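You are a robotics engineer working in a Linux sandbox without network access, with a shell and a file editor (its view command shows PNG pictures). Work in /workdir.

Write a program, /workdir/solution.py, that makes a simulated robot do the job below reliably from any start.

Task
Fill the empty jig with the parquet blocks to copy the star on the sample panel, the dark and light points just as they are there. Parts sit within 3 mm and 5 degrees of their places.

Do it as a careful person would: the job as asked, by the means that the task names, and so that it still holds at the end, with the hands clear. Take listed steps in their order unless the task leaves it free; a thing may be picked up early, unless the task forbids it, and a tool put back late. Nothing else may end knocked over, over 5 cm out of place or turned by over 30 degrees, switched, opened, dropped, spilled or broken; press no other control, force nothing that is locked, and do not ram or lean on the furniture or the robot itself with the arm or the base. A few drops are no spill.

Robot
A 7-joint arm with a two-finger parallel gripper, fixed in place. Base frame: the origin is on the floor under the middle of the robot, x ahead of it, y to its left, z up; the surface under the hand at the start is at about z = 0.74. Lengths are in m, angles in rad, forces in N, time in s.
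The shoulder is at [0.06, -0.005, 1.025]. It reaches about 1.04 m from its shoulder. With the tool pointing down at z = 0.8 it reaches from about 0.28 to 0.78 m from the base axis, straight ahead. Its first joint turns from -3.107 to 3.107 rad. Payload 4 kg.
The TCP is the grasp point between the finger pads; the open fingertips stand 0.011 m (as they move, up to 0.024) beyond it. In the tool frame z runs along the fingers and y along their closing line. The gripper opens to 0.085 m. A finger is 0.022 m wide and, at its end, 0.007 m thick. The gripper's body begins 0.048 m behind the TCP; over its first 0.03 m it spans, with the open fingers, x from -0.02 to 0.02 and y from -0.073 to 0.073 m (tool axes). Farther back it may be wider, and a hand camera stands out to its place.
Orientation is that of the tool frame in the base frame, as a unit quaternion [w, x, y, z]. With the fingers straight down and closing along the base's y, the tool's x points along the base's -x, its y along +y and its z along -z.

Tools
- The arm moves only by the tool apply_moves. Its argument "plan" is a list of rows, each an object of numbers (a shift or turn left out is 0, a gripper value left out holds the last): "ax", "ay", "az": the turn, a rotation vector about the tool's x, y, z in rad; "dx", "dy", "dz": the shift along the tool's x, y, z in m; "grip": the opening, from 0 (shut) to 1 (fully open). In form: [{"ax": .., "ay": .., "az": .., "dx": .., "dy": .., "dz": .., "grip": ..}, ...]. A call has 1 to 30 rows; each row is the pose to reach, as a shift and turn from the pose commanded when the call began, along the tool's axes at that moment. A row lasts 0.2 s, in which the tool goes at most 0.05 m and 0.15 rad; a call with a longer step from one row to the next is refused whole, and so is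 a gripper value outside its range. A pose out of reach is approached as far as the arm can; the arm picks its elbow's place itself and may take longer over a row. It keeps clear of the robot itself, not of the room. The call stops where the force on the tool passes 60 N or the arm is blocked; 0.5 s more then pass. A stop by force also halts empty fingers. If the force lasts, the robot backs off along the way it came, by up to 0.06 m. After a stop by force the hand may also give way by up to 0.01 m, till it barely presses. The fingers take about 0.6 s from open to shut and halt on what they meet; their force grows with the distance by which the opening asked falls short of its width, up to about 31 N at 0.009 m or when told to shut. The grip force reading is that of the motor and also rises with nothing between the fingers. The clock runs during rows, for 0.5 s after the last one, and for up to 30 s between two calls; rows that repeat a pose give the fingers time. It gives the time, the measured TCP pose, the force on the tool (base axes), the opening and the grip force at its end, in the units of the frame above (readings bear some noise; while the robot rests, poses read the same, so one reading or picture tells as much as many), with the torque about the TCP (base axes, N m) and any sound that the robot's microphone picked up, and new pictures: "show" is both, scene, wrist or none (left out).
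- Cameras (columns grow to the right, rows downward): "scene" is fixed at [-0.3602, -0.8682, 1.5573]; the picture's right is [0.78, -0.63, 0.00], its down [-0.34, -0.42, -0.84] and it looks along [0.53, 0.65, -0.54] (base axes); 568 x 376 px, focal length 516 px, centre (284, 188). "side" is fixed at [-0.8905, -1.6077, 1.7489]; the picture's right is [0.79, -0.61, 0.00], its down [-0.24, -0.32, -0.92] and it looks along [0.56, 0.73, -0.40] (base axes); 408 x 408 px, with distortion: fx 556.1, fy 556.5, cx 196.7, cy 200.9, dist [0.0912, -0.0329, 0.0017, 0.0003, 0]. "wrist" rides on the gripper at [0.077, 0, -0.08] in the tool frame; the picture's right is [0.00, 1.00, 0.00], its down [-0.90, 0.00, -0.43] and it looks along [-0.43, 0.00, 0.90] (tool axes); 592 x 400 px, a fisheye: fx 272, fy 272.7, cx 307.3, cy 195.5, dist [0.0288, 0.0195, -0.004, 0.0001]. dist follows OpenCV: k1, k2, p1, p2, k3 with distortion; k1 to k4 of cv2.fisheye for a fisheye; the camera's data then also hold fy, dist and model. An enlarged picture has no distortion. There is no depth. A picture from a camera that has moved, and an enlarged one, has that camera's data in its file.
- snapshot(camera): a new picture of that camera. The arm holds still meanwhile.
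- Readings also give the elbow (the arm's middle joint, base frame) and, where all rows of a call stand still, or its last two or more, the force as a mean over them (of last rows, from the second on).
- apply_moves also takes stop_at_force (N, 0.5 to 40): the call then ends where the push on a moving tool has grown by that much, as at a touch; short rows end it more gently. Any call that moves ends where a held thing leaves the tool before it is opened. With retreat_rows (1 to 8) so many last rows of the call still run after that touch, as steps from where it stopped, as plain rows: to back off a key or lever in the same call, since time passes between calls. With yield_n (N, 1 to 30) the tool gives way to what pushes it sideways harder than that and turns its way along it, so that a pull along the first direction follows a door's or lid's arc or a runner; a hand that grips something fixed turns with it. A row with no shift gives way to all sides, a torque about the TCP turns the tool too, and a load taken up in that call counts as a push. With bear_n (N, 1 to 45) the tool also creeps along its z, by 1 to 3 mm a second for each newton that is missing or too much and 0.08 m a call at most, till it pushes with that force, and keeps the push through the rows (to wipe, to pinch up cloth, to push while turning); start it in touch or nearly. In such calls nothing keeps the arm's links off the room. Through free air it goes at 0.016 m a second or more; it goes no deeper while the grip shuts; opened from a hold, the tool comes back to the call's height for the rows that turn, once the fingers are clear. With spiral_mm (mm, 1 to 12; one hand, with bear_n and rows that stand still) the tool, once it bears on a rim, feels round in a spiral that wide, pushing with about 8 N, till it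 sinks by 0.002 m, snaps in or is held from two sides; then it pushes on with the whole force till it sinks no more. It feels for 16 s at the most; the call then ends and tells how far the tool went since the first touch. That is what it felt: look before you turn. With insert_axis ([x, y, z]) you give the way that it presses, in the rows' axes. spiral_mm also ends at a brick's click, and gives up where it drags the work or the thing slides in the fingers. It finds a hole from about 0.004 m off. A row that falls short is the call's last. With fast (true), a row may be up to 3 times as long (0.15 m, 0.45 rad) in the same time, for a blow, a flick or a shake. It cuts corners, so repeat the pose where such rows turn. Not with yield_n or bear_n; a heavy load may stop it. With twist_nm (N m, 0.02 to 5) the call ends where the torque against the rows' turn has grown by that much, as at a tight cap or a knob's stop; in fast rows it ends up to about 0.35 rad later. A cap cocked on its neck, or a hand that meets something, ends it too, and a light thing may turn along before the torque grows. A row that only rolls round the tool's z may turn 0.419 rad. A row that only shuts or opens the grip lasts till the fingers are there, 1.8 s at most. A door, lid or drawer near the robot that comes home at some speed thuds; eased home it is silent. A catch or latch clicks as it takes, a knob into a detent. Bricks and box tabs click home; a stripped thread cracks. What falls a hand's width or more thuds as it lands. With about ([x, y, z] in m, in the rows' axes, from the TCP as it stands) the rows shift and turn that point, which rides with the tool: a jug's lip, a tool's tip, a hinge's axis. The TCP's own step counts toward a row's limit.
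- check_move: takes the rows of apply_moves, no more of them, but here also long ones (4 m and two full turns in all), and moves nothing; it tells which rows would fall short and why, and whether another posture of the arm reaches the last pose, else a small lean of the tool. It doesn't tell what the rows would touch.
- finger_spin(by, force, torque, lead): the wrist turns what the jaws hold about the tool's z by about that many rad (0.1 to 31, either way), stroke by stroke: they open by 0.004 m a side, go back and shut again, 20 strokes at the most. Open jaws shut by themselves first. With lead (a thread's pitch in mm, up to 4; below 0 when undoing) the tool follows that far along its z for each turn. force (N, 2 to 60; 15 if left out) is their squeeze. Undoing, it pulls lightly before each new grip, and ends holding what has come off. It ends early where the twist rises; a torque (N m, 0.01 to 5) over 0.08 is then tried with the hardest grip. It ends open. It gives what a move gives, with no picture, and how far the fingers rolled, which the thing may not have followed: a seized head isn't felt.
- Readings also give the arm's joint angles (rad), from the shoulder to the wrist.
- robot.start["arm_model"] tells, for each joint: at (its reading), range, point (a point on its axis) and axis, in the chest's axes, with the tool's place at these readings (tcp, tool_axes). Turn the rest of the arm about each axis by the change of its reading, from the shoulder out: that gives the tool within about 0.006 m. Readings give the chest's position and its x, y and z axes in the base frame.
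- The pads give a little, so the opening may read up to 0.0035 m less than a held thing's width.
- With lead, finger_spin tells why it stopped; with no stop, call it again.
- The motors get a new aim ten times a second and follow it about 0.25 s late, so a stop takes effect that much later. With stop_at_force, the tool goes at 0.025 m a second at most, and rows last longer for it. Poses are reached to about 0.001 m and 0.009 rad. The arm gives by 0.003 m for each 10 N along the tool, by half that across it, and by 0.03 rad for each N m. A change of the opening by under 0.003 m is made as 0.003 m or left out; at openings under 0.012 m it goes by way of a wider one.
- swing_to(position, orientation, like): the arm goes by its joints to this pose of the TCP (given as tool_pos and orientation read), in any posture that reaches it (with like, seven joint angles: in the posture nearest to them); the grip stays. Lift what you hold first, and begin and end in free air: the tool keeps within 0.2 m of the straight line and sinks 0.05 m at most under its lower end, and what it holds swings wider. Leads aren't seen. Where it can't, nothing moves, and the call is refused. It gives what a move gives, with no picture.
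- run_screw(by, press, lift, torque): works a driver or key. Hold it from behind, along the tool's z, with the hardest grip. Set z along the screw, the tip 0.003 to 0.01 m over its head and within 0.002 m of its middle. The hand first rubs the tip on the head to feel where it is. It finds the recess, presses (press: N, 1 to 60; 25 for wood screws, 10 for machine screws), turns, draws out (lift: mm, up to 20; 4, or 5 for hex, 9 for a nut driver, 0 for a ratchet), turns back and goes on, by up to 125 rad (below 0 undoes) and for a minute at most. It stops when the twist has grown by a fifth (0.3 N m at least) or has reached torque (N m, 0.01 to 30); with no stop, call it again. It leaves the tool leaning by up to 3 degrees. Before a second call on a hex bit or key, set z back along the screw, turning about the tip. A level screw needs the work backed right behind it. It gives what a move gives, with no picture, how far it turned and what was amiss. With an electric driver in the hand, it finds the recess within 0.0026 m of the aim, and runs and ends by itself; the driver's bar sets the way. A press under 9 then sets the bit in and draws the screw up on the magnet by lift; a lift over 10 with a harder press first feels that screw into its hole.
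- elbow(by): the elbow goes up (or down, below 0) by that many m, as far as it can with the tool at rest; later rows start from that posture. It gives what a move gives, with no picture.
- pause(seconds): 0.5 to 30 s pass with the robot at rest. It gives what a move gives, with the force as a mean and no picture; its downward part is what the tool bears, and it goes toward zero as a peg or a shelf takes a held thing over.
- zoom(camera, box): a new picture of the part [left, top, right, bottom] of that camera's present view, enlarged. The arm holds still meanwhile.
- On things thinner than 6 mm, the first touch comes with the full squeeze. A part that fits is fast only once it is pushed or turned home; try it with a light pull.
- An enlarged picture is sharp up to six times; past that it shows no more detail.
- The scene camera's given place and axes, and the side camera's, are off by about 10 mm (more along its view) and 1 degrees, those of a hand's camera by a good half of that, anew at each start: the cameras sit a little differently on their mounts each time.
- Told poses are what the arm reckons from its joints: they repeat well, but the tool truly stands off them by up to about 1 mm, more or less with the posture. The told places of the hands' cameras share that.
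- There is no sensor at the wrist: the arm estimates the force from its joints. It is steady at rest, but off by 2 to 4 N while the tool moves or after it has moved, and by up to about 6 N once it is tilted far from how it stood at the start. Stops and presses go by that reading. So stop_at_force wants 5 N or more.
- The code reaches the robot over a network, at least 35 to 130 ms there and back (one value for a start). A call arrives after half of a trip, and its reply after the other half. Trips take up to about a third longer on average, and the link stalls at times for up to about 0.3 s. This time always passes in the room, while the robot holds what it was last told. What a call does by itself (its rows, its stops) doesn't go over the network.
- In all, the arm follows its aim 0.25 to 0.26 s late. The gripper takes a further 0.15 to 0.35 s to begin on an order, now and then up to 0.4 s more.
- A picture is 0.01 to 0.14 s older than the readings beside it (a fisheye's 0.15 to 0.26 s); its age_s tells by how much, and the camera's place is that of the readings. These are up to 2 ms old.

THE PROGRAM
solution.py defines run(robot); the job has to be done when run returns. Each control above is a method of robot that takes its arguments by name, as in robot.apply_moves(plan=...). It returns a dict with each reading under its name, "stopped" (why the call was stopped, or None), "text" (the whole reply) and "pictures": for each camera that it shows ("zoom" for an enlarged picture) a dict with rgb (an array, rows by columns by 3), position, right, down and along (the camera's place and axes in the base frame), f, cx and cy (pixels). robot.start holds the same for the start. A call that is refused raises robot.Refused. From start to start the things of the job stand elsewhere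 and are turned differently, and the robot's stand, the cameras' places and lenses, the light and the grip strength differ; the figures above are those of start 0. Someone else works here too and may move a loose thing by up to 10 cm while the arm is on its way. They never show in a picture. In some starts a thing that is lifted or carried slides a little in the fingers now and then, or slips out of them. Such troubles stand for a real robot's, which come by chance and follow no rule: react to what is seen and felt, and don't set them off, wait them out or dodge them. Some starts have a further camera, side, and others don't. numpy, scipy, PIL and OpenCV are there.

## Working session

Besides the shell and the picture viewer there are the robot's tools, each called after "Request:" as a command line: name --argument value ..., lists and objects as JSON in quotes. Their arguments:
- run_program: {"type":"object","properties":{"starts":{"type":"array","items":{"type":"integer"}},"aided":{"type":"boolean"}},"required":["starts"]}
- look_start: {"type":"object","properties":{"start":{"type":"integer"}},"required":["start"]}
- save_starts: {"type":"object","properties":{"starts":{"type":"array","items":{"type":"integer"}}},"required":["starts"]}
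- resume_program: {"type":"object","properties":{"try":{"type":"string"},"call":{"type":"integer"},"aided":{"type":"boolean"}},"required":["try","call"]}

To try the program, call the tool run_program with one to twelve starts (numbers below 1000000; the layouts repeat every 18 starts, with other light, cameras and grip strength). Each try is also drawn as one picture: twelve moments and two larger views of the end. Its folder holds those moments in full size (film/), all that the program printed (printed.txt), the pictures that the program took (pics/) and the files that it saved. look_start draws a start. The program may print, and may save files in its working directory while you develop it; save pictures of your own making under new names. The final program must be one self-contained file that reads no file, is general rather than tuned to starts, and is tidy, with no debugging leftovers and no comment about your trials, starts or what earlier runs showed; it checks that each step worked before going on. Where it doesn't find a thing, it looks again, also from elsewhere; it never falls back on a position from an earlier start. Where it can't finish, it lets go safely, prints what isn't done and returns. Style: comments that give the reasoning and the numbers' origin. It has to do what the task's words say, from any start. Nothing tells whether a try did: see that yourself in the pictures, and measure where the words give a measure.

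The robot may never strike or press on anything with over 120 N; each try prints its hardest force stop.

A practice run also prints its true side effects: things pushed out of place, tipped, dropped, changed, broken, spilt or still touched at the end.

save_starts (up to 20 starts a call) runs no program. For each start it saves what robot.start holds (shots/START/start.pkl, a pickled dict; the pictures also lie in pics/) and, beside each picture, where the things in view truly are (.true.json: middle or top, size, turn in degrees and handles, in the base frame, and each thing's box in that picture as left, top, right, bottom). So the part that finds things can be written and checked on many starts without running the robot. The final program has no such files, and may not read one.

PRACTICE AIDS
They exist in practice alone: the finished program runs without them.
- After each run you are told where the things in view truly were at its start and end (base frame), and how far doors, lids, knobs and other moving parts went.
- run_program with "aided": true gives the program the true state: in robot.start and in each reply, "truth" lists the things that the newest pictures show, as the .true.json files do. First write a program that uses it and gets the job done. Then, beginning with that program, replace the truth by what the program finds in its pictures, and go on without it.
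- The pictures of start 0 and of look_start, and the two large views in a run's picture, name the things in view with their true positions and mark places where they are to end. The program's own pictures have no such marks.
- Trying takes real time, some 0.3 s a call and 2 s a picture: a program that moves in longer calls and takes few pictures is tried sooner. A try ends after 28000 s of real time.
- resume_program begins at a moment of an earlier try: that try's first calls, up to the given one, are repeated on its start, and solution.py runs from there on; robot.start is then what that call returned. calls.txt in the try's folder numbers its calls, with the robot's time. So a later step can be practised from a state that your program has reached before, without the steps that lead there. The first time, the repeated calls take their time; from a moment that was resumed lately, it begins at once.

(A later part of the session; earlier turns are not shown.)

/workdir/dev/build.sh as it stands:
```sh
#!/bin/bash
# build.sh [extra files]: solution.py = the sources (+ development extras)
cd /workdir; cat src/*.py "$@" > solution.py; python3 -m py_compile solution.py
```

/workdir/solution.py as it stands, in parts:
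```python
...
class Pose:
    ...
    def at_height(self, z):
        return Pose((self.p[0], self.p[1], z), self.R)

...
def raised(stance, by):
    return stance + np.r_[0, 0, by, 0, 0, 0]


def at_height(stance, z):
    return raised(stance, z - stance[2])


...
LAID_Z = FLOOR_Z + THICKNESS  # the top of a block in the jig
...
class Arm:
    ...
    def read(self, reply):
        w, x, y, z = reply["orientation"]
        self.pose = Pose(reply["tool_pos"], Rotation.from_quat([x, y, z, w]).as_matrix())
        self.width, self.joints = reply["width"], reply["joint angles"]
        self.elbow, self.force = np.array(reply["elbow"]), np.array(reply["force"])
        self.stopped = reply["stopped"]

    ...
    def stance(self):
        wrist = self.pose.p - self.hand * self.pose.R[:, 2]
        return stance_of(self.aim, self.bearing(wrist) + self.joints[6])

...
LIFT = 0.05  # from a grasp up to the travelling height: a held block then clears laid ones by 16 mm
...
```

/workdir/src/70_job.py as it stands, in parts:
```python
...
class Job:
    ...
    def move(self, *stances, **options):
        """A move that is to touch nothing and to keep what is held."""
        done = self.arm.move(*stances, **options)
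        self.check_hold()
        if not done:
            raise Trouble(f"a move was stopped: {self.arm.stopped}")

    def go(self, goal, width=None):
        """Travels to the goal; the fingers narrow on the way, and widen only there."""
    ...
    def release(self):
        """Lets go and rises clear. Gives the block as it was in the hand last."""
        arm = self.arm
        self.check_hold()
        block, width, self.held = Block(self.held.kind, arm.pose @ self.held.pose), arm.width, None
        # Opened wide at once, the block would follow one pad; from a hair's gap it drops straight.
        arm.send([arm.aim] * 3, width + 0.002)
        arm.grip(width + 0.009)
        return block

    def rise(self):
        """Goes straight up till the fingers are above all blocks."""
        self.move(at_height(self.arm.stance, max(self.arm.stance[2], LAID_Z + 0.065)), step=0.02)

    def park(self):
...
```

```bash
        """The stance that has the held block so far above a place."""
        return self.arm.stance_for(place.shifted(UP * above) @ self.held.pose.inverse())

    def height_to_let_go(self, place):
        """How far above its place the block is when the fingers just clear the frame or the other blocks."""
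        balls = finger_balls(self.arm.width)
        lowest = (pose_of(self.holding_at(place))(balls[:, :3])[:, 2] - balls[:, 3]).min()
        level = place.p[2] - (0 if self.held.kind in POINTS else LAID_Z - FRAME_Z)
        return max(0.0, level + 0.0012 - lowest)

    def insert(self, slot, aim):
        """One try at lowering the held block into its place. True if it went in, False if it met
        something and was drawn out again, None if it sits too badly in the hand."""
        arm = self.arm
        entry = aim.shifted(-0.0015 * slot.outward)  # outer parts come in wide of the frame
        self.go(self.holding_at(self.room.jig @ entry, THICKNESS + 0.013))
        jig = self.measure_jig(arm.look())
        if not self.measure_held() or self.held.pose.tilt > 0.12:
            return None
        height, middle = self.height_to_let_go(jig @ entry), self.held.middle
        if height > 0.014:
            return None
        over = self.holding_at(jig @ entry, THICKNESS + 0.002)
        self.move(over, step=0.01, settle=1)
        arm.settle(over, middle, 0.0003 if slot.is_point else 0.0006)
        lag = (arm.stance - over) * (1, 1, 0, 1, 0, 0)
        went_in = arm.move(self.holding_at(jig @ entry, max(height, 0.001)) + lag,
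                           step=0.004, settle=1, stop_at_force=TOUCH)
        self.check_hold()
        if went_in and slot.is_point:
            # A tip that catches on a neighbour tilts the block in the fingers with little force.
            went_in = (self.measure_held(solids_of(self.laid_blocks(jig)))
                       and (arm.pose @ self.held.pose)(slot.shape.prism.foot)[:, 2].max() < (jig @ aim).p[2] - 0.005)
        elif went_in:
            # Half a millimetre too far makes sure of touching the frame and the floor.
            home = self.holding_at(jig @ aim.shifted(0.0005 * slot.outward), max(height, 0.001))
            self.move(home + lag, settle=1)
            if slot.kind == "triangle":
                arm.settle(home, middle, 0.0003, wall=jig.R @ slot.outward)
            if height < 0.001:
                self.move(raised(arm.stance, -0.0015))
        if not went_in:
            self.move(raised(over, 0.011), step=0.01)
            return False
        slot.take_in(jig.inverse() @ self.release().pose)
        self.rise()
        return True

    def lay(self, slot):
        """Lays the held block in the slot; if that does not work, it is still held."""
        for _ in range(3):
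            angles = self.placings(slot, self.held.pose)
            if not angles or self.insert(slot, self.best_fit(slot) @ Pose.flat(0, 0, 0, angles[0])) is not False:
                return

    def fetch(self, blocks, slots):
        """Takes one of the blocks, and lays it if the grasp suits a slot."""
        choice = self.choose(blocks, slots)
        if not choice:
            self.rake(blocks[0])
            return
        choice = self.approach(*choice[:2], slots)
        if choice:
            block, grasp, slot = choice
            self.take(block, grasp)
            if slot:
                self.lay(slot)

    # ------------------------------------------------------------ checking and correcting

    def inspect(self):
        """Measures the laid blocks in an enlarged picture; a second one is taken from the other side."""
        jig, again = self.room.jig, self.inspections > 0
        yaw = jig.yaw + np.pi / 2 * round((self.arm.stance[3] - jig.yaw) / (np.pi / 2)) + np.pi * again
        eye_before = jig.inverse()((self.arm.pose @ self.arm.camera @ self.arm.mount).p)
        view = self.look_at(jig.p, 0.27, yaw, jig(JIG_BOX.top * 1.05))
        eye, jig = jig.inverse()(view.pose.p), self.measure_jig(view)
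        frame = lightness(view.colour_at(jig(JIG_BOX.top * 0.93)))
        self.inspections += 1
        for slot in [slot for slot in self.slots if slot.laid]:
            screens, before = solids_of(self.laid_blocks(jig, but=slot)), slot.laid
            pose, quality = fit_edges(view, slot.shape.edges_seen, jig @ before, (0.002, 0.002, 0, 0, 0, 0.04), screens)
            if quality < 0.75:
                wide, better = fit_edges(view, slot.shape.edges_seen, jig @ before, (0.008, 0.008, 0, 0, 0, 0.2))
                pose, quality = (wide, better) if better > quality + 0.1 else (pose, quality)
            # Neighbours outline an empty place as well; its floor is grey and darker than maple.
            pale = lightness(view.colour_at(pose(slot.shape.prism.top * 0.4))) > frame
            if quality < 0.4 or kind_by_colour(view, Block(slot.kind, pose)) != slot.kind or (
                    slot.kind == "light" and not pale):
                slot.laid = None
                self.lose(pose.p)
                continue
            slot.take_in(jig.inverse() @ pose)
            if again:
                # A top that stands too high seems to move against the camera.
                base = (eye_before - eye)[:2]
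                slot.height = eye[2] * ((slot.laid.p - before.p)[:2] @ base) / max(base @ base, 0.06 ** 2)
                slot.proud = slot.height > 0.0025
                slot.laid = slot.laid.shifted((before.p - slot.laid.p) / 2)

    def worst_laid(self):
        """A laid block that is near the tolerance, stands proud or narrows an empty place too much."""
        laid = [slot for slot in self.slots if slot.laid and slot.corrections < 5]
        for slot in laid:
            if slot.error(slot.laid) > 0.7 or slot.proud:
                return slot
        for hole in self.slots:
            others = [other for other in self.slots if other is not hole]
            if laid and not hole.laid and hole.gaps_to(others, self.best_fit(hole)).min() < 0.0002:
                nearest = min(laid, key=lambda slot: hole.gaps_to([slot], hole.aim).min())
                if hole.gaps_to([nearest], hole.aim).min() < 0.0004:
                    return nearest
        return None

    def correct(self, slot):
        """Slides a laid block home; one that is turned is taken out again if the fingers find room."""
        slot.corrections += 1
        jig, laid, shift = self.room.jig, slot.laid, self.best_fit(slot).p - slot.laid.p
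        block = Block(slot.kind, jig @ laid)
        if abs(slot.twist(laid)) > 0.05:
            slot.laid = None
            if self.best_grasp(block, [], False):
                self.loose.append(block)
                return
            slot.laid = laid
        # The arm gives by about half a millimetre before the block starts to slide.
        shift *= 1 + 0.0005 / max(np.linalg.norm(shift), 0.001)
        self.drag(block.pose(np.r_[slot.rim[:, :2].mean(0), 0]), jig.R @ shift, slot.twist(laid), 0.0015)
        slot.laid = laid.shifted(0.7 * shift)

    def rake(self, block):
        """Tips over or shifts a block that cannot be grasped as it lies."""
        corners = block.corners
        if block.on_edge:
            top = corners[corners[:, 2] > corners[:, 2].max() - 0.004].mean(0)
            ways = np.outer((1, -1), block.pose.R[:, 2] * (1, 1, 0))
        else:
            top, ways = block.pose.p, np.array([heading(k * EIGHTH + self.troubles) for k in range(8)])
        things = self.room.tall + solids_of(other for other in self.loose + self.laid_blocks() if other is not block)
        ends = block.middle + 0.03 * ways
        way = ways[np.minimum(gaps(ends[:, None], 0, things), self.room.inset(ends)).argmax()]
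        self.troubles += 1
        self.drag(top, 0.025 * way, 0.0, 0.003)
        self.loose.remove(block)
        self.lose(block.middle)

    def drag(self, point, shift, twist, depth):
        """Presses the shut fingertips so deep on a point of a block's top and draws them along."""
        arm, self.inspections = self.arm, 0
        tip = Pose(point + UP * fingertip(0))
        stances = np.array([arm.stance_for(tip @ Pose(R=turn(UP * (arm.stance[3] + angle)) @ FINGERS_DOWN))
                            for angle in sorted(np.arange(-7, 8) * 0.4, key=abs)])
        stroke = np.r_[shift, twist, 0, 0]
        free = np.minimum(*(self.room.clearance(at, 0.0, []) for at in (stances, stances + stroke))) > TRAVEL_GAP
        if not free.any():
            raise Trouble("a block can be neither grasped nor pushed")
        stance = stances[free][0]
        self.go(raised(stance, LIFT), 0.001)
        self.move(raised(stance, 0.02), step=0.015)
        arm.move(raised(stance, -depth), step=0.004, settle=1, stop_at_force=2 * TOUCH)
        arm.move(arm.stance + stroke, step=0.003, settle=1, stop_at_force=2 * TOUCH)
        self.move(raised(arm.stance, LIFT), step=0.015)

    # ------------------------------------------------------------ the whole

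    def step(self):
        """Does the next thing that is due. False once nothing is."""
        at_hand = {block.kind for block in self.loose}
        empty = [slot for slot in self.slots if not slot.laid and slot.kind in at_hand]
        # The outer parts go first: the frame steadies them, and they steady the points.
        slots = [slot for slot in empty if not slot.is_point] or empty
        strays = [block for block in self.loose if not block.on_bench]
        if not self.slots:
            self.survey(0.3 * self.troubles)
        elif self.held:
            self.park()
        elif self.missing() and self.hunts < 6:
            self.hunt()
        elif strays:
            self.fetch(strays, slots)
        elif not self.inspections and self.laid_blocks():
            self.inspect()
        elif worst := self.worst_laid():
            self.correct(worst)
        elif slots:
            self.fetch([block for block in self.loose if any(slot.kind == block.kind for slot in slots)], slots)
        elif self.inspections == 1:
            self.inspect()
        else:
            return False
        return True

    def work(self):
        """Steps on till all is done. What goes wrong is left by rising, and the next step looks anew."""
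        for _ in range(250):  # 34 steps do when nothing goes wrong
            try:
                self.check_hold()
                if not self.step():
                    return
            except Trouble as trouble:
                self.troubles += 1
                if self.troubles > 25:
                    raise
                print(f"Setback: {trouble}.")
                self.arm.move(at_height(self.arm.stance, max(self.arm.stance[2], LAID_Z + 0.065)), step=0.02)

    def faults(self):
        if not self.slots:
            return ["no block is laid"]
        return [f"a {slot.kind} block is " + ("off its place" if slot.laid else "not laid")
                for slot in self.slots if not slot.laid or slot.proud or slot.error(slot.laid) > 1]


def run(robot):
    job = Job(robot)
    job.work()
    print(job.faults())
EOF
python3 - <<'EOF'
def sub(path, old, new):
    s=open(path).read(); assert s.count(old)==1,(path,old,s.count(old)); open(path,'w').write(s.replace(old,new))
sub('/workdir/src/40_find.py','''        return self.corners[:, 2].max() < BENCH_Z + THICKNESS + 0.002
''','''        return self.corners[:, 2].max() < BENCH_Z + THICKNESS + 0.002

    @property
    def on_edge(self):
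        """Whether it stands too steeply to be grasped and laid flat."""
        return self.pose.tilt > 1.0
''')
sub('/workdir/src/20_parts.py','''JIG_BATTEN =''','''JIG_FLOOR = Prism(rectangle(-INNER, INNER, -INNER, INNER), BENCH_Z - FRAME_Z, FLOOR_Z - FRAME_Z)
JIG_BATTEN =''')
EOF
cat > dev/x_trace.py <<'EOF'


# ---- development trace
import time as _time, pickle as _pickle, traceback as _tb, builtins as _b
np.set_printoptions(precision=2, suppress=True, linewidth=200)
_log = open('trace.txt', 'w'); _calls = [0]; _pics = []; _J = []
def _p(*a): print(f'[{_calls[0]}|p{len(_pics)}]', *a, file=_log, flush=True)
def _mm(pose, ref=None):
    if ref is not None: pose = ref.inverse() @ pose
    return f'{pose.p*1e3} y{np.degrees(pose.yaw):.2f} t{np.degrees(pose.tilt):.2f}'
def _world(j): return dict(loose=[(b.kind,b.pose.p,b.pose.R) for b in j.loose], laid=[(s.kind, s.laid and (s.laid.p, s.laid.R)) for s in j.slots], held=j.held and (j.held.kind,j.held.pose.p,j.held.pose.R))
class _Robot:
    def __init__(s, r): s._r = r; s.start = r.start
    def __getattr__(s, n):
        f = getattr(s._r, n)
        if not callable(f) or n == 'Refused': return f
        def g(**k):
            rep = f(**k); _calls[0] += 1
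            if n in ('snapshot', 'zoom'): _pics.append(dict(list(rep['pictures'].values())[0], read=(_J[0].arm.pose.p,_J[0].arm.pose.R), width=_J[0].arm.width, call=_calls[0], world=_world(_J[0])))
            elif n not in ('apply_moves', 'elbow'): _p(n, k, np.array(rep.get('joint angles', [])))
            if rep.get('stopped'): _p('STOPPED', rep['stopped'][:75], 'at', np.array(rep['tool_pos'])*1e3, 'F', rep['force'], 'w', rep['width'])
            if 'sound' in rep['text'].lower() or 'heard' in rep['text'].lower(): _p('SOUND', [l for l in rep['text'].split('\n') if 'sound' in l.lower() or 'heard' in l.lower()])
            return rep
        return g
def _wrap(cls, name, before=None, after=None):
    f = getattr(cls, name, None)
    if f is None: return
    def g(self, *a, **k):
        if before: _p(name, '>', before(self, *a, **k))
        try: r = f(self, *a, **k)
        except Trouble as e:
            if name == 'step': _p(name, 'TROUBLE', e)
            raise
        if after: _p(name, '<', after(self, r, *a, **k))
        return r
    setattr(cls, name, g)
_q = [0]; _qs = []
_fe = fit_edges
def fit_edges(*a, **k):
    r = _fe(*a, **k); _q[0] = round(r[1], 2); _qs.append(_q[0]); return r
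_fs = find_stray
def find_stray(views, kind, near, *a):
    b, m = _fs(views, kind, near, *a); _p('find_stray <', f'{m:.2f}', _bl(_J[0], b)); return b, m
def _bl(j, b): return b and f"{b.kind}@{j.room.jig.inverse()(b.pose.p)[:2]*1e3}" + ('' if b.on_bench else f' z{b.pose.p[2]*1e3:.1f} t{np.degrees(b.pose.tilt):.1f}')
def _laid(j): return ' '.join(f"{i}:({(s.laid.p-s.aim.p)[0]*1e3:.1f},{(s.laid.p-s.aim.p)[1]*1e3:.1f},{np.degrees(-s.twist(s.laid)):.1f})" for i, s in enumerate(j.slots) if s.laid)
_wrap(Job, 'survey', after=lambda j, r, *a: f"n={len(j.loose)} {''.join(sorted(b.kind[0] for b in j.loose))} jig {_mm(j.room.jig)} mount {Pose().step_to(j.arm.mount)*1e3} easel {_mm(j.room.easel[1]@EASEL_FRAME.inverse(), j.room.jig)} {''.join(s.kind[0] for s in j.slots[8:])} {np.array(j.room.bounds)}")
_wrap(Job, 'hunt', before=lambda j: f"{j.hunts} {j.missing()} {j.last_seen is not None and j.room.jig.inverse()(j.last_seen)[:2]*1e3}", after=lambda j, r: f"{j.missing()} n={len(j.loose)}")
_wrap(Job, 'look_again', after=lambda j, r, b: f"{_bl(j,b)} -> {r and round(float(1e3*np.linalg.norm(b.pose.p-r.pose.p)),1)} n={len(j.loose)}")
_wrap(Job, 'measure_stray', after=lambda j, r, v, b: f"q{_q[0]} {_bl(j,r)}")
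_wrap(Job,'step')
_wrap(Job,'insert',after=lambda j,r,s,a: f'{r} aim {(a.p-s.aim.p)[:2]*1e3} F{j.arm.force}')
_wrap(Job, 'take', before=lambda j, b, g: f"{_bl(j,b)} c{g.cost:.2f} up{g.upright} st{g.stance} open{g.opening*1e3:.0f}", after=lambda j, r, b, g: f"w{j.arm.width*1e3:.1f} held {_mm(j.held.pose)}")
_wrap(Job, 'park', after=lambda j, r: _bl(j, j.loose[-1]))
_wrap(Job, 'measure_held', after=lambda j, r, *a: f"{r} q{_q[0]} {_mm(j.held.pose)} w{j.arm.width*1e3:.1f}")
_wrap(Job, 'measure_jig', after=lambda j, r, v: (f"q{_q[0]} {j.room.jig.step_to(r)*1e3}", _qs.clear())[0])
_wrap(Job, 'lay', before=lambda j, s: f"slot {j.slots.index(s)} {s.kind}", after=lambda j, r, s: f"{bool(s.laid)} " + (f"{(s.laid.p-s.aim.p)[:2]*1e3} {np.degrees(-s.twist(s.laid)):.2f}" if s.laid else ''))
_wrap(Job, 'inspect', after=lambda j, r, *a: f"{_laid(j)} minq {min(_qs, default=1)} err {max([s.error(s.laid) for s in j.slots if s.laid], default=0):.2f}" + (f" H {np.array([getattr(s,'height',0) for s in j.slots])*1e3}" if j.inspections > 1 else ''))
_wrap(Job, 'correct', before=lambda j, s: f"slot {j.slots.index(s)} err {s.error(s.laid):.2f} proud {s.proud} to {(j.best_fit(s).p-s.aim.p)[:2]*1e3}")
_wrap(Job, 'rake', before=lambda j, b: _bl(j, b))
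_wrap(Job, 'drag', before=lambda j, p, s, t, d: f"{j.room.jig.inverse()(p)*1e3} by {(s@j.room.jig.R)*1e3} tw {t:.3f}")
_wrap(Arm, 'settle', after=lambda a, r, g, p, t, **k: f"{r} miss {(pose_of(g)(p)-a.pose(p))*1e3} F{a.force}")
_init = Job.__init__
def _ji(self, r): _init(self, r); _J.append(self)
Job.__init__ = _ji
_run = run
def run(robot):
    t = _time.time()
    try: _run(_Robot(robot))
    except Exception:
        _p(_tb.format_exc()); print(_tb.format_exc()[-700:])
    j = _J[0]
    _pickle.dump(dict(pics=_pics, mount=(j.arm.mount.p, j.arm.mount.R), balance=j.arm.balance, jig=j.room.jig and (j.room.jig.p, j.room.jig.R), start=robot.start,
                      slots=[(s.kind, s.laid and (s.laid.p, s.laid.R)) for s in j.slots]), open('state.pkl', 'wb'))
    print('laid', sum(bool(s.laid) for s in j.slots), 'calls', _calls[0], 'pics', len(_pics), 'secs', round(_time.time() - t))
EOF
dev/build.sh dev/x_trace.py && echo built; df -h /workdir | tail -1; du -sh runs
```

```text
built
/dev/vda        252G  2.7G   79G   4% /
1.3G	runs
```

```bash
cd /workdir && cat > dev/sub.py <<'EOF'
def sub(path, old, new, n=1):
    path='/workdir/'+path; s=open(path).read(); assert s.count(old)==n,(path,old,s.count(old)); open(path,'w').write(s.replace(old,new))
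EOF
python3 - <<'EOF'
exec(open('/workdir/dev/sub.py').read())
J='src/70_job.py'
sub(J,'''        """Lets go and rises clear. Gives the block as it was in the hand last."""''','''        """Lets go. Gives the block as it last was in the hand."""''')
sub(J,'''        """Goes straight up till the fingers are above all blocks."""
        self.move(at_height(self.arm.stance, max(self.arm.stance[2], LAID_Z + 0.065)), step=0.02)
''','''        self.move(raised(self.arm.stance, LIFT), step=0.02)
''')
sub(J,'''        self.move(raised(arm.stance, LIFT), step=0.015)
''','''        self.rise()
''')
EOF
cat > dev/lint.py <<'EOF'
import ast,sys,builtins,symtable
src=open(sys.argv[1] if len(sys.argv)>1 else '/workdir/solution.py').read()
top=symtable.symtable(src,'s','exec'); G={s.get_name() for s in top.get_symbols() if s.is_assigned() or s.is_imported() or s.is_namespace()}
used=set()
def walk(t):
    for s in t.get_symbols():
        if s.is_referenced() and (s.is_global() or t is top):
            used.add(s.get_name())
            if s.get_name() not in G and not hasattr(builtins,s.get_name()): print('undefined',s.get_name(),'in',t.get_name())
        if t.get_type()=='function' and s.is_local() and not s.is_referenced() and not s.get_name().startswith(('_','.')) and s.get_name()!='self' and not any(c.lookup(s.get_name()).is_free() for c in t.get_children() if s.get_name() in c.get_identifiers()): print('unused local',s.get_name(),'in',t.get_name())
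    for c in t.get_children(): walk(c)
walk(top); print('unused globals',sorted(G-used))
tree=ast.parse(src); defs=set(); loads=set(); selfs=set()
for n in ast.walk(tree):
    if isinstance(n,ast.ClassDef): defs|={m.name for m in n.body if isinstance(m,ast.FunctionDef)}|{t.id for m in n.body if isinstance(m,ast.Assign) for t in m.targets}
    if isinstance(n,ast.Attribute):
        (defs if isinstance(n.ctx,ast.Store) else loads).add(n.attr)
        if isinstance(n.value,ast.Name) and n.value.id in('self','arm','room','slot','block','job') and isinstance(n.ctx,ast.Load): selfs.add(n.attr)
print('unknown attrs',selfs-defs,'unused attrs',{d for d in defs-loads if not d.startswith('__')})
print('long lines',[i+1 for i,l in enumerate(src.split('\n')) if len(l)>120])
EOF
dev/build.sh && python3 dev/lint.py; dev/build.sh dev/x_trace.py
```

```text
unused local eye in edges_seen
unused local pixel in edges_seen
unused local size in star_places
unused local tip in finger_balls
unused local side in finger_balls
unused local pose in gradient
unused local ridge in find_jig
unused local mount in misses
unused local jig in misses
unused local eye in star_edges
unused local pixel in star_edges
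unused local top in star_edges
unused local view in find_easel
unused local panel in read_points
unused local both in find_bench
unused local image in genexpr
unused local mat in footprints
unused local tops in outline_matches
unused local image in find_blocks
unused local root in __init__
unused local unit in __init__
unused local mask in distances
unused local turns in viewpoints
unused local outward in viewpoints
unused local rolls in grasp_options
unused local jig in laid_blocks
unused local but in laid_blocks
unused local turn_by in bench_views
unused local yaw in look_round
unused local way in look_round
unused local tip in drag
unused local at_hand in step
unused globals ['run']
unknown attrs set() unused attrs {'force', 'share_seen'}
long lines [717, 812, 836, 1051, 1153, 1154, 1425]
```

Request:
run_program --starts '[22,23,24,25]'

```text
start 22: the program ran to its end; ended at 1042 s after 719 calls; force stops 4, the hardest at 70 N; side effects: none; picture: runs/014_start22/film.png
truly, at the start (base frame, m): walnut diamond middle [0.617, 0.435, 0.751], turned -67.0 degrees; maple diamond middle [0.346, -0.148, 0.751], turned 108.0 degrees; walnut diamond middle [0.649, -0.144, 0.751], turned 173.0 degrees; maple diamond middle [0.477, 0.405, 0.751], turned -67.0 degrees; walnut diamond middle [0.293, 0.255, 0.751], turned -179.0 degrees; maple diamond middle [0.303, 0.129, 0.751], turned 167.0 degrees; walnut diamond middle [0.481, -0.114, 0.751], turned -101.0 degrees; maple diamond middle [0.432, 0.494, 0.751], turned 105.0 degrees; oak triangle middle [0.316, 0.564, 0.751], turned 169.0 degrees; oak triangle middle [0.445, -0.034, 0.751], turned -45.0 degrees; oak triangle middle [0.607, 0.554, 0.751], turned -175.0 degrees; oak triangle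 middle [0.638, 0.038, 0.751], turned -2.0 degrees; oak square middle [0.59, 0.34, 0.751], turned -25.0 degrees; oak square middle [0.353, 0.02, 0.751], turned -112.0 degrees; oak square middle [0.716, 0.508, 0.751], turned 157.0 degrees; oak square middle [0.558, 0.045, 0.751], turned 61.0 degrees
truly, at the end (base frame, m): walnut diamond middle [0.445, 0.255, 0.763], turned 22.0 degrees; maple diamond middle [0.507, 0.191, 0.763], turned -113.0 degrees; walnut diamond middle [0.509, 0.229, 0.763], turned 112.0 degrees; maple diamond middle [0.483, 0.256, 0.763], turned -21.0 degrees; walnut diamond middle [0.417, 0.191, 0.763], turned -68.0 degrees; maple diamond middle [0.444, 0.166, 0.763], turned -21.0 degrees; walnut diamond middle [0.481, 0.164, 0.763], turned -158.0 degrees; maple diamond middle [0.419, 0.227, 0.763], turned -113.0 degrees; oak triangle middle [0.392, 0.211, 0.763], turned 180.0 degrees; oak triangle middle [0.462, 0.139, 0.763], turned -90.0 degrees; oak triangle middle [0.463, 0.281, 0.763], turned 90.0 degrees; oak triangle middle [0.534, 0.209, 0.763], turned 0.0 degrees; oak square middle [0.526, 0.273, 0.763], turned -180.0 degrees; oak square middle [0.4, 0.147, 0.763], turned 0.0 degrees; oak square middle [0.4, 0.273, 0.763], turned 90.0 degrees; oak square middle [0.526, 0.146, 0.763], turned -90.0 degrees
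Setback: a triangle block slipped out of the fingers.
Setback: a move was stopped: stopped in row 3: the force on the tool passed its limit at 69 N (the readings are from after the stop); the commanded pose is now the measured one.
Setback: a move was stopped: stopped in row 5: the arm was blocked (hand on something outside); the commanded pose is now the measured one.
Setback: a move was stopped: stopped in row 4: the force on the tool passed its limit at 62 N (the readings are from after the stop); the commanded pose is now the measured one.
Setback: a triangle block slipped out of the fingers.
Setback: a light block slipped out of the fingers.
Setback: a dark block slipped out of the fingers.
['a dark block is off its place']
laid 16 calls 719 pics 149 secs 1360

start 23: the program ran to its end; ended at 884 s after 635 calls; force stops 0; side effects: none; picture: runs/014_start23/film.png
truly, at the start (base frame, m): walnut diamond middle [0.407, 0.277, 0.751], turned 14.0 degrees; maple diamond middle [0.457, 0.042, 0.751], turned -88.0 degrees; walnut diamond middle [0.402, 0.132, 0.751], turned -171.0 degrees; maple diamond middle [0.432, 0.468, 0.751], turned -81.0 degrees; walnut diamond middle [0.707, 0.373, 0.751], turned -104.0 degrees; maple diamond middle [0.435, -0.089, 0.751], turned -24.0 degrees; walnut diamond middle [0.514, -0.214, 0.751], turned 23.0 degrees; maple diamond middle [0.481, 0.553, 0.751], turned -117.0 degrees; oak triangle middle [0.572, 0.516, 0.751], turned -179.0 degrees; oak triangle middle [0.355, 0.004, 0.751], turned -6.0 degrees; oak triangle middle [0.6, 0.601, 0.751], turned -69.0 degrees; oak triangle middle [0.527, -0.081, 0.751], turned 149.0 degrees; oak square middle [0.699, 0.574, 0.751], turned 69.0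 degrees; oak square middle [0.636, -0.034, 0.751], turned 22.0 degrees; oak square middle [0.698, 0.466, 0.751], turned 154.0 degrees; oak square middle [0.733, -0.064, 0.751], turned 3.0 degrees
truly, at the end (base frame, m): walnut diamond middle [0.545, 0.256, 0.763], turned 23.0 degrees; maple diamond middle [0.545, 0.165, 0.763], turned 157.0 degrees; walnut diamond middle [0.517, 0.191, 0.763], turned -68.0 degrees; maple diamond middle [0.459, 0.363, 0.758], turned 67.0 degrees; walnut diamond middle [0.609, 0.228, 0.763], turned -68.0 degrees; maple diamond middle [0.519, 0.229, 0.763], turned 67.0 degrees; walnut diamond middle [0.581, 0.164, 0.763], turned -158.0 degrees; maple diamond middle [0.583, 0.254, 0.763], turned 158.0 degrees; oak triangle middle [0.564, 0.281, 0.763], turned 90.0 degrees; oak triangle middle [0.492, 0.211, 0.763], turned 180.0 degrees; oak triangle middle [0.634, 0.209, 0.763], turned 0.0 degrees; oak triangle middle [0.562, 0.139, 0.763], turned -90.0 degrees; oak square middle [0.5, 0.273, 0.763], turned 90.0 degrees; oak square middle [0.626, 0.146, 0.763], turned -90.0 degrees; oak square middle [0.626, 0.273, 0.763], turned 0.0 degrees; oak square middle [0.5, 0.147, 0.763], turned -90.0 degrees
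ck slipped out of the fingers.
Setback: a move was stopped: stopped in row 3: the arm was blocked (hand on something outside); the commanded pose is now the measured one.
Setback: a move was stopped: stopped in row 5: the arm was blocked (hand on something outside); the commanded pose is now the measured one.
Setback: a move was stopped: stopped in row 5: the arm was blocked (hand on something outside); the commanded pose is now the measured one.
Setback: a move was stopped: stopped in row 5: the arm was blocked (hand on something outside); the commanded pose is now the measured one.
Setback: a triangle block slipped out of the fingers.
Setback: a move was stopped: stopped in row 3: the arm was blocked (hand on something outside); the commanded pose is now the measured one.
Setback: a move was stopped: stopped in row 5: the arm was blocked (hand on something outside); the commanded pose is now the measured one.
Setback: a move was stopped: stopped in row 5: the arm was blocked (hand on something outside); the commanded pose is now the measured one.
Setback: a move was stopped: stopped in row 5: the arm was blocked (hand on something outside); the commanded pose is now the measured one.
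Setback: a move was stopped: stopped in row 5: the arm was blocked (hand on something outside); the commanded pose is now the measured one.
Setback: a triangle block slipped out of the fingers.
Setback: a light block slipped out of the fingers.
Setback: a block can be neither grasped nor pushed.
Setback: a block can be neither grasped nor pushed.
Setback: a block can be neither grasped nor pushed.
Setback: a block can be neither grasped nor pushed.
Setback: a block can be neither grasped nor pushed.
Setback: a block can be neither grasped nor pushed.
s)], slots)
    ~~~~~~~~~~^^^^^^^^^^^^^^^^^^^^^^^^^^^^^^^^^^^^^^^^^^^^^^^^^^^^^^^^^^^^^^^^^^^^^^^^^^^^^^^^^^^^^^^^^^
  File "solution.py", line 1669, in fetch
    self.rake(blocks[0])
    ~~~~~~~~~^^^^^^^^^^^
  File "solution.py", line 1856, in g
    try: r = f(self, *a, **k)
             ~^^^^^^^^^^^^^^^
  File "solution.py", line 1752, in rake
    self.drag(top, 0.025 * way, 0.0, 0.003)
    ~~~~~~~~~^^^^^^^^^^^^^^^^^^^^^^^^^^^^^^
  File "solution.py", line 1856, in g
    try: r = f(self, *a, **k)
             ~^^^^^^^^^^^^^^^
  File "solution.py", line 1765, in drag
    raise Trouble("a block can be neither grasped nor pushed")
<run_path>.Trouble: a block can be neither grasped nor pushed

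laid 15 calls 635 pics 129 secs 1160

start 24: the program ran to its end; ended at 795 s after 565 calls; force stops 0; side effects: none; picture: runs/014_start24/film.png
truly, at the start (base frame, m): walnut diamond middle [0.576, 0.002, 0.751], turned -82.0 degrees; maple diamond middle [0.441, -0.059, 0.751], turned -15.0 degrees; walnut diamond middle [0.316, -0.2, 0.751], turned -177.0 degrees; maple diamond middle [0.753, -0.126, 0.751], turned 135.0 degrees; walnut diamond middle [0.663, 0.053, 0.751], turned -131.0 degrees; maple diamond middle [0.239, -0.312, 0.751], turned 4.0 degrees; walnut diamond middle [0.455, -0.332, 0.751], turned 42.0 degrees; maple diamond middle [0.778, 0.09, 0.751], turned -157.0 degrees; oak triangle middle [0.81, -0.218, 0.751], turned -19.0 degrees; oak triangle middle [0.371, -0.485, 0.751], turned -137.0 degrees; oak triangle middle [0.76, -0.023, 0.751], turned 118.0 degrees; oak triangle middle [0.262, -0.456, 0.751], turned -96.0 degrees; oak square middle [0.926, -0.069, 0.751], turned 110.0 degrees; oak square middle [0.393, -0.251, 0.751], turned 50.0 degrees; oak square middle [0.873, -0.141, 0.751], turned -57.0 degrees; oak square middle [0.573, -0.507, 0.751], turned -44.0 degrees
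truly, at the end (base frame, m): walnut diamond middle [0.566, -0.133, 0.763], turned -22.0 degrees; maple diamond middle [0.529, -0.135, 0.763], turned -156.0 degrees; walnut diamond middle [0.501, -0.159, 0.763], turned -112.0 degrees; maple diamond middle [0.591, -0.161, 0.763], turned 113.0 degrees; walnut diamond middle [0.591, -0.197, 0.763], turned -111.0 degrees; maple diamond middle [0.502, -0.197, 0.763], turned -68.0 degrees; walnut diamond middle [0.529, -0.224, 0.763], turned 158.0 degrees; maple diamond middle [0.565, -0.223, 0.763], turned -157.0 degrees; oak triangle middle [0.597, -0.229, 0.763], turned -45.0 degrees; oak triangle middle [0.497, -0.23, 0.763], turned -135.0 degrees; oak triangle middle [0.598, -0.129, 0.763], turned 45.0 degrees; oak triangle middle [0.497, -0.128, 0.763], turned 135.0 degrees; oak square middle [0.547, -0.089, 0.763], turned -135.0 degrees; oak square middle [0.457, -0.179, 0.763], turned 135.0 degrees; oak square middle [0.636, -0.179, 0.763], turned -45.0 degrees; oak square middle [0.547, -0.268, 0.763], turned -45.0 degrees
Setback: a light block slipped out of the fingers.
[]
laid 16 calls 565 pics 123 secs 1041

start 25: the program ran to its end; ended at 846 s after 576 calls; force stops 0; side effects: none; picture: runs/014_start25/film.png
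truly, at the start (base frame, m): walnut diamond middle [0.123, 0.549, 0.751], turned -8.0 degrees; maple diamond middle [0.479, 0.32, 0.751], turned 148.0 degrees; walnut diamond middle [0.393, 0.198, 0.751], turned -24.0 degrees; maple diamond middle [0.153, 0.714, 0.751], turned -59.0 degrees; walnut diamond middle [0.153, 0.832, 0.751], turned 121.0 degrees; maple diamond middle [0.535, 0.217, 0.751], turned -41.0 degrees; walnut diamond middle [0.467, 0.13, 0.751], turned -127.0 degrees; maple diamond middle [0.034, 0.663, 0.751], turned 90.0 degrees; oak triangle middle [-0.05, 0.583, 0.751], turned 11.0 degrees; oak triangle middle [0.272, 0.305, 0.751], turned -107.0 degrees; oak triangle middle [0.189, 0.391, 0.751], turned 159.0 degrees; oak triangle middle [0.599, 0.479, 0.751], turned 128.0 degrees; oak square middle [0.282, 0.657, 0.751], turned -147.0 degrees; oak square middle [0.543, 0.388, 0.751], turned 57.0 degrees; oak square middle [0.245, 0.805, 0.751], turned 98.0 degrees; oak square middle [0.629, 0.344, 0.751], turned -35.0 degrees
truly, at the end (base frame, m): walnut diamond middle [0.275, 0.493, 0.763], turned 68.0 degrees; maple diamond middle [0.339, 0.43, 0.763], turned 23.0 degrees; walnut diamond middle [0.302, 0.431, 0.763], turned -22.0 degrees; maple diamond middle [0.275, 0.457, 0.763], turned 113.0 degrees; walnut diamond middle [0.34, 0.521, 0.763], turned -23.0 degrees; maple diamond middle [0.365, 0.495, 0.763], turned -68.0 degrees; walnut diamond middle [0.365, 0.458, 0.763], turned -113.0 degrees; maple diamond middle [0.301, 0.52, 0.763], turned -157.0 degrees; oak triangle middle [0.371, 0.426, 0.763], turned -45.0 degrees; oak triangle middle [0.27, 0.425, 0.763], turned -135.0 degrees; oak triangle middle [0.269, 0.526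, 0.763], turned 135.0 degrees; oak triangle middle [0.371, 0.526, 0.763], turned 45.0 degrees; oak square middle [0.32, 0.566, 0.763], turned -45.0 degrees; oak square middle [0.41, 0.476, 0.763], turned -45.0 degrees; oak square middle [0.231, 0.476, 0.763], turned -45.0 degrees; oak square middle [0.32, 0.387, 0.763], turned -135.0 degrees
[]
laid 16 calls 576 pics 118 secs 1082
```

```bash
cd /workdir && grep -v "settle\|measure_jig\|measure_held\|lay <\|take <" runs/014_start22/trace.txt | sed 's/inspect < .* minq/inspect minq/' | cut -c1-190 | grep -n -B6 -A8 "TROUBLE a move\|TROUBLE a tri" | head -90
```

```text
28-[136|p34] inspect minq 0.91 err 0.31
29-[138|p35] look_again < triangle@[-91.01 -91.55] -> None n=13
30-[141|p36] inspect minq 0.95 err 0.33
31-[143|p37] look_again < triangle@[91.65 91.15] -> 0.2 n=13
32-[143|p37] take > triangle@[91.75 91.37] c1.61 upFalse st[ 0.54  0.32  0.77  1.21 -0.42  0.16] open78
33-[147|p37] STOPPED stopped in row 3: the arm was blocked (hand on something outside); the comm at [553.8 323.1 777.1] F [9.7, 3.4, 0.3] w 0.0421
34:[147|p37] step TROUBLE a triangle block slipped out of the fingers
35-[148|p37] STOPPED stopped in row 4: the held thing left the tool; the commanded pose is now t at [549.9 322.4 838.4] F [0.9, -0.7, 2.6] w 0.036
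36-[151|p38] inspect minq 0.91 err 0.32
37-[153|p39] look_again < triangle@[ 91.75 -91.46] -> 0.6 n=12
38-[155|p40] look_again < triangle@[ 91.63 -90.84] -> None n=11
39-[158|p41] inspect minq 0.97 err 0.38
40-[160|p42] look_again < triangle@[143.33 345.59] -> 1.4 n=11
41-[160|p42] take > triangle@[143.91 344.33] c0.45 upFalse st[0.61 0.55 0.77 1.66 0.45 0.04] open52
42-[173|p42] STOPPED stopped in row 5: the force on the tool changed by as much as was asked; th at [345.7 403.2 778. ] F [-0.7, 0.4, 3.3] w 0.0356
--
47-[186|p44] lay > slot 5 triangle
48-[197|p46] insert < True aim [0. 0.] F[-1.3  0.1  1. ]
49-[200|p47] inspect minq 0.91 err 0.32
50-[202|p48] look_again < triangle@[-90.92  91.74] -> 0.2 n=11
51-[202|p48] take > triangle@[-90.74  91.7 ] c0.00 upTrue st[ 0.37  0.3   0.78  0.79  0.   -0.  ] open52
52-[207|p48] STOPPED stopped in row 3: the force on the tool passed its limit at 69 N (the readi at [371.  302.4 776.3] F [1.7, 1.5, 2.4] w 0.0317
53:[207|p48] step TROUBLE a move was stopped: stopped in row 3: the force on the tool passed its limit at 69 N (the readings are from after the stop); the commanded pose is now the measured one
54-[208|p48] STOPPED stopped in row 4: the force on the tool passed its limit at 70 N (the readi at [371.  302.2 776.7] F [0.1, 2.1, 2.3] w 0.0317
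55-[209|p48] STOPPED stopped in row 5: the arm was blocked (hand on something outside); the comm at [370.4 305.8 776.8] F [2.0, -1.3, 2.4] w 0.0328
56:[209|p48] step TROUBLE a move was stopped: stopped in row 5: the arm was blocked (hand on something outside); the commanded pose is now the measured one
57-[210|p48] STOPPED stopped in row 4: the force on the tool passed its limit at 60 N (the readi at [369.8 305.7 778.5] F [2.8, 0.3, -3.8] w 0.0324
58-[211|p48] STOPPED stopped in row 4: the force on the tool passed its limit at 62 N (the readi at [369.7 305.8 779.6] F [0.3, -1.5, 3.9] w 0.0324
59:[211|p48] step TROUBLE a move was stopped: stopped in row 4: the force on the tool passed its limit at 62 N (the readings are from after the stop); the commanded pose is now the measured one
60-[212|p48] STOPPED stopped in row 3: the held thing left the tool; the commanded pose is now t at [369.2 311.6 841.7] F [-0.6, 0.7, 2.1] w 0.0227
61-[216|p49] inspect minq 0.94 err 0.33
62-[219|p50] look_again < triangle@[-147.28  354.29] -> 0.7 n=10
63-[219|p50] take > triangle@[-147.19  353.57] c0.15 upFalse st[ 0.32  0.56  0.78 -1.75  0.15 -0.03] open52
64-[230|p50] park < triangle@[-140.  220.]
65-[233|p51] inspect minq 0.93 err 0.40
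66-[235|p52] look_again < triangle@[-140.  220.] -> 1.1 n=10
67-[235|p52] take > triangle@[-138.95  219.79] c0.00 upTrue st[ 0.32  0.43  0.78 -1.75  0.   -0.  ] open52
```

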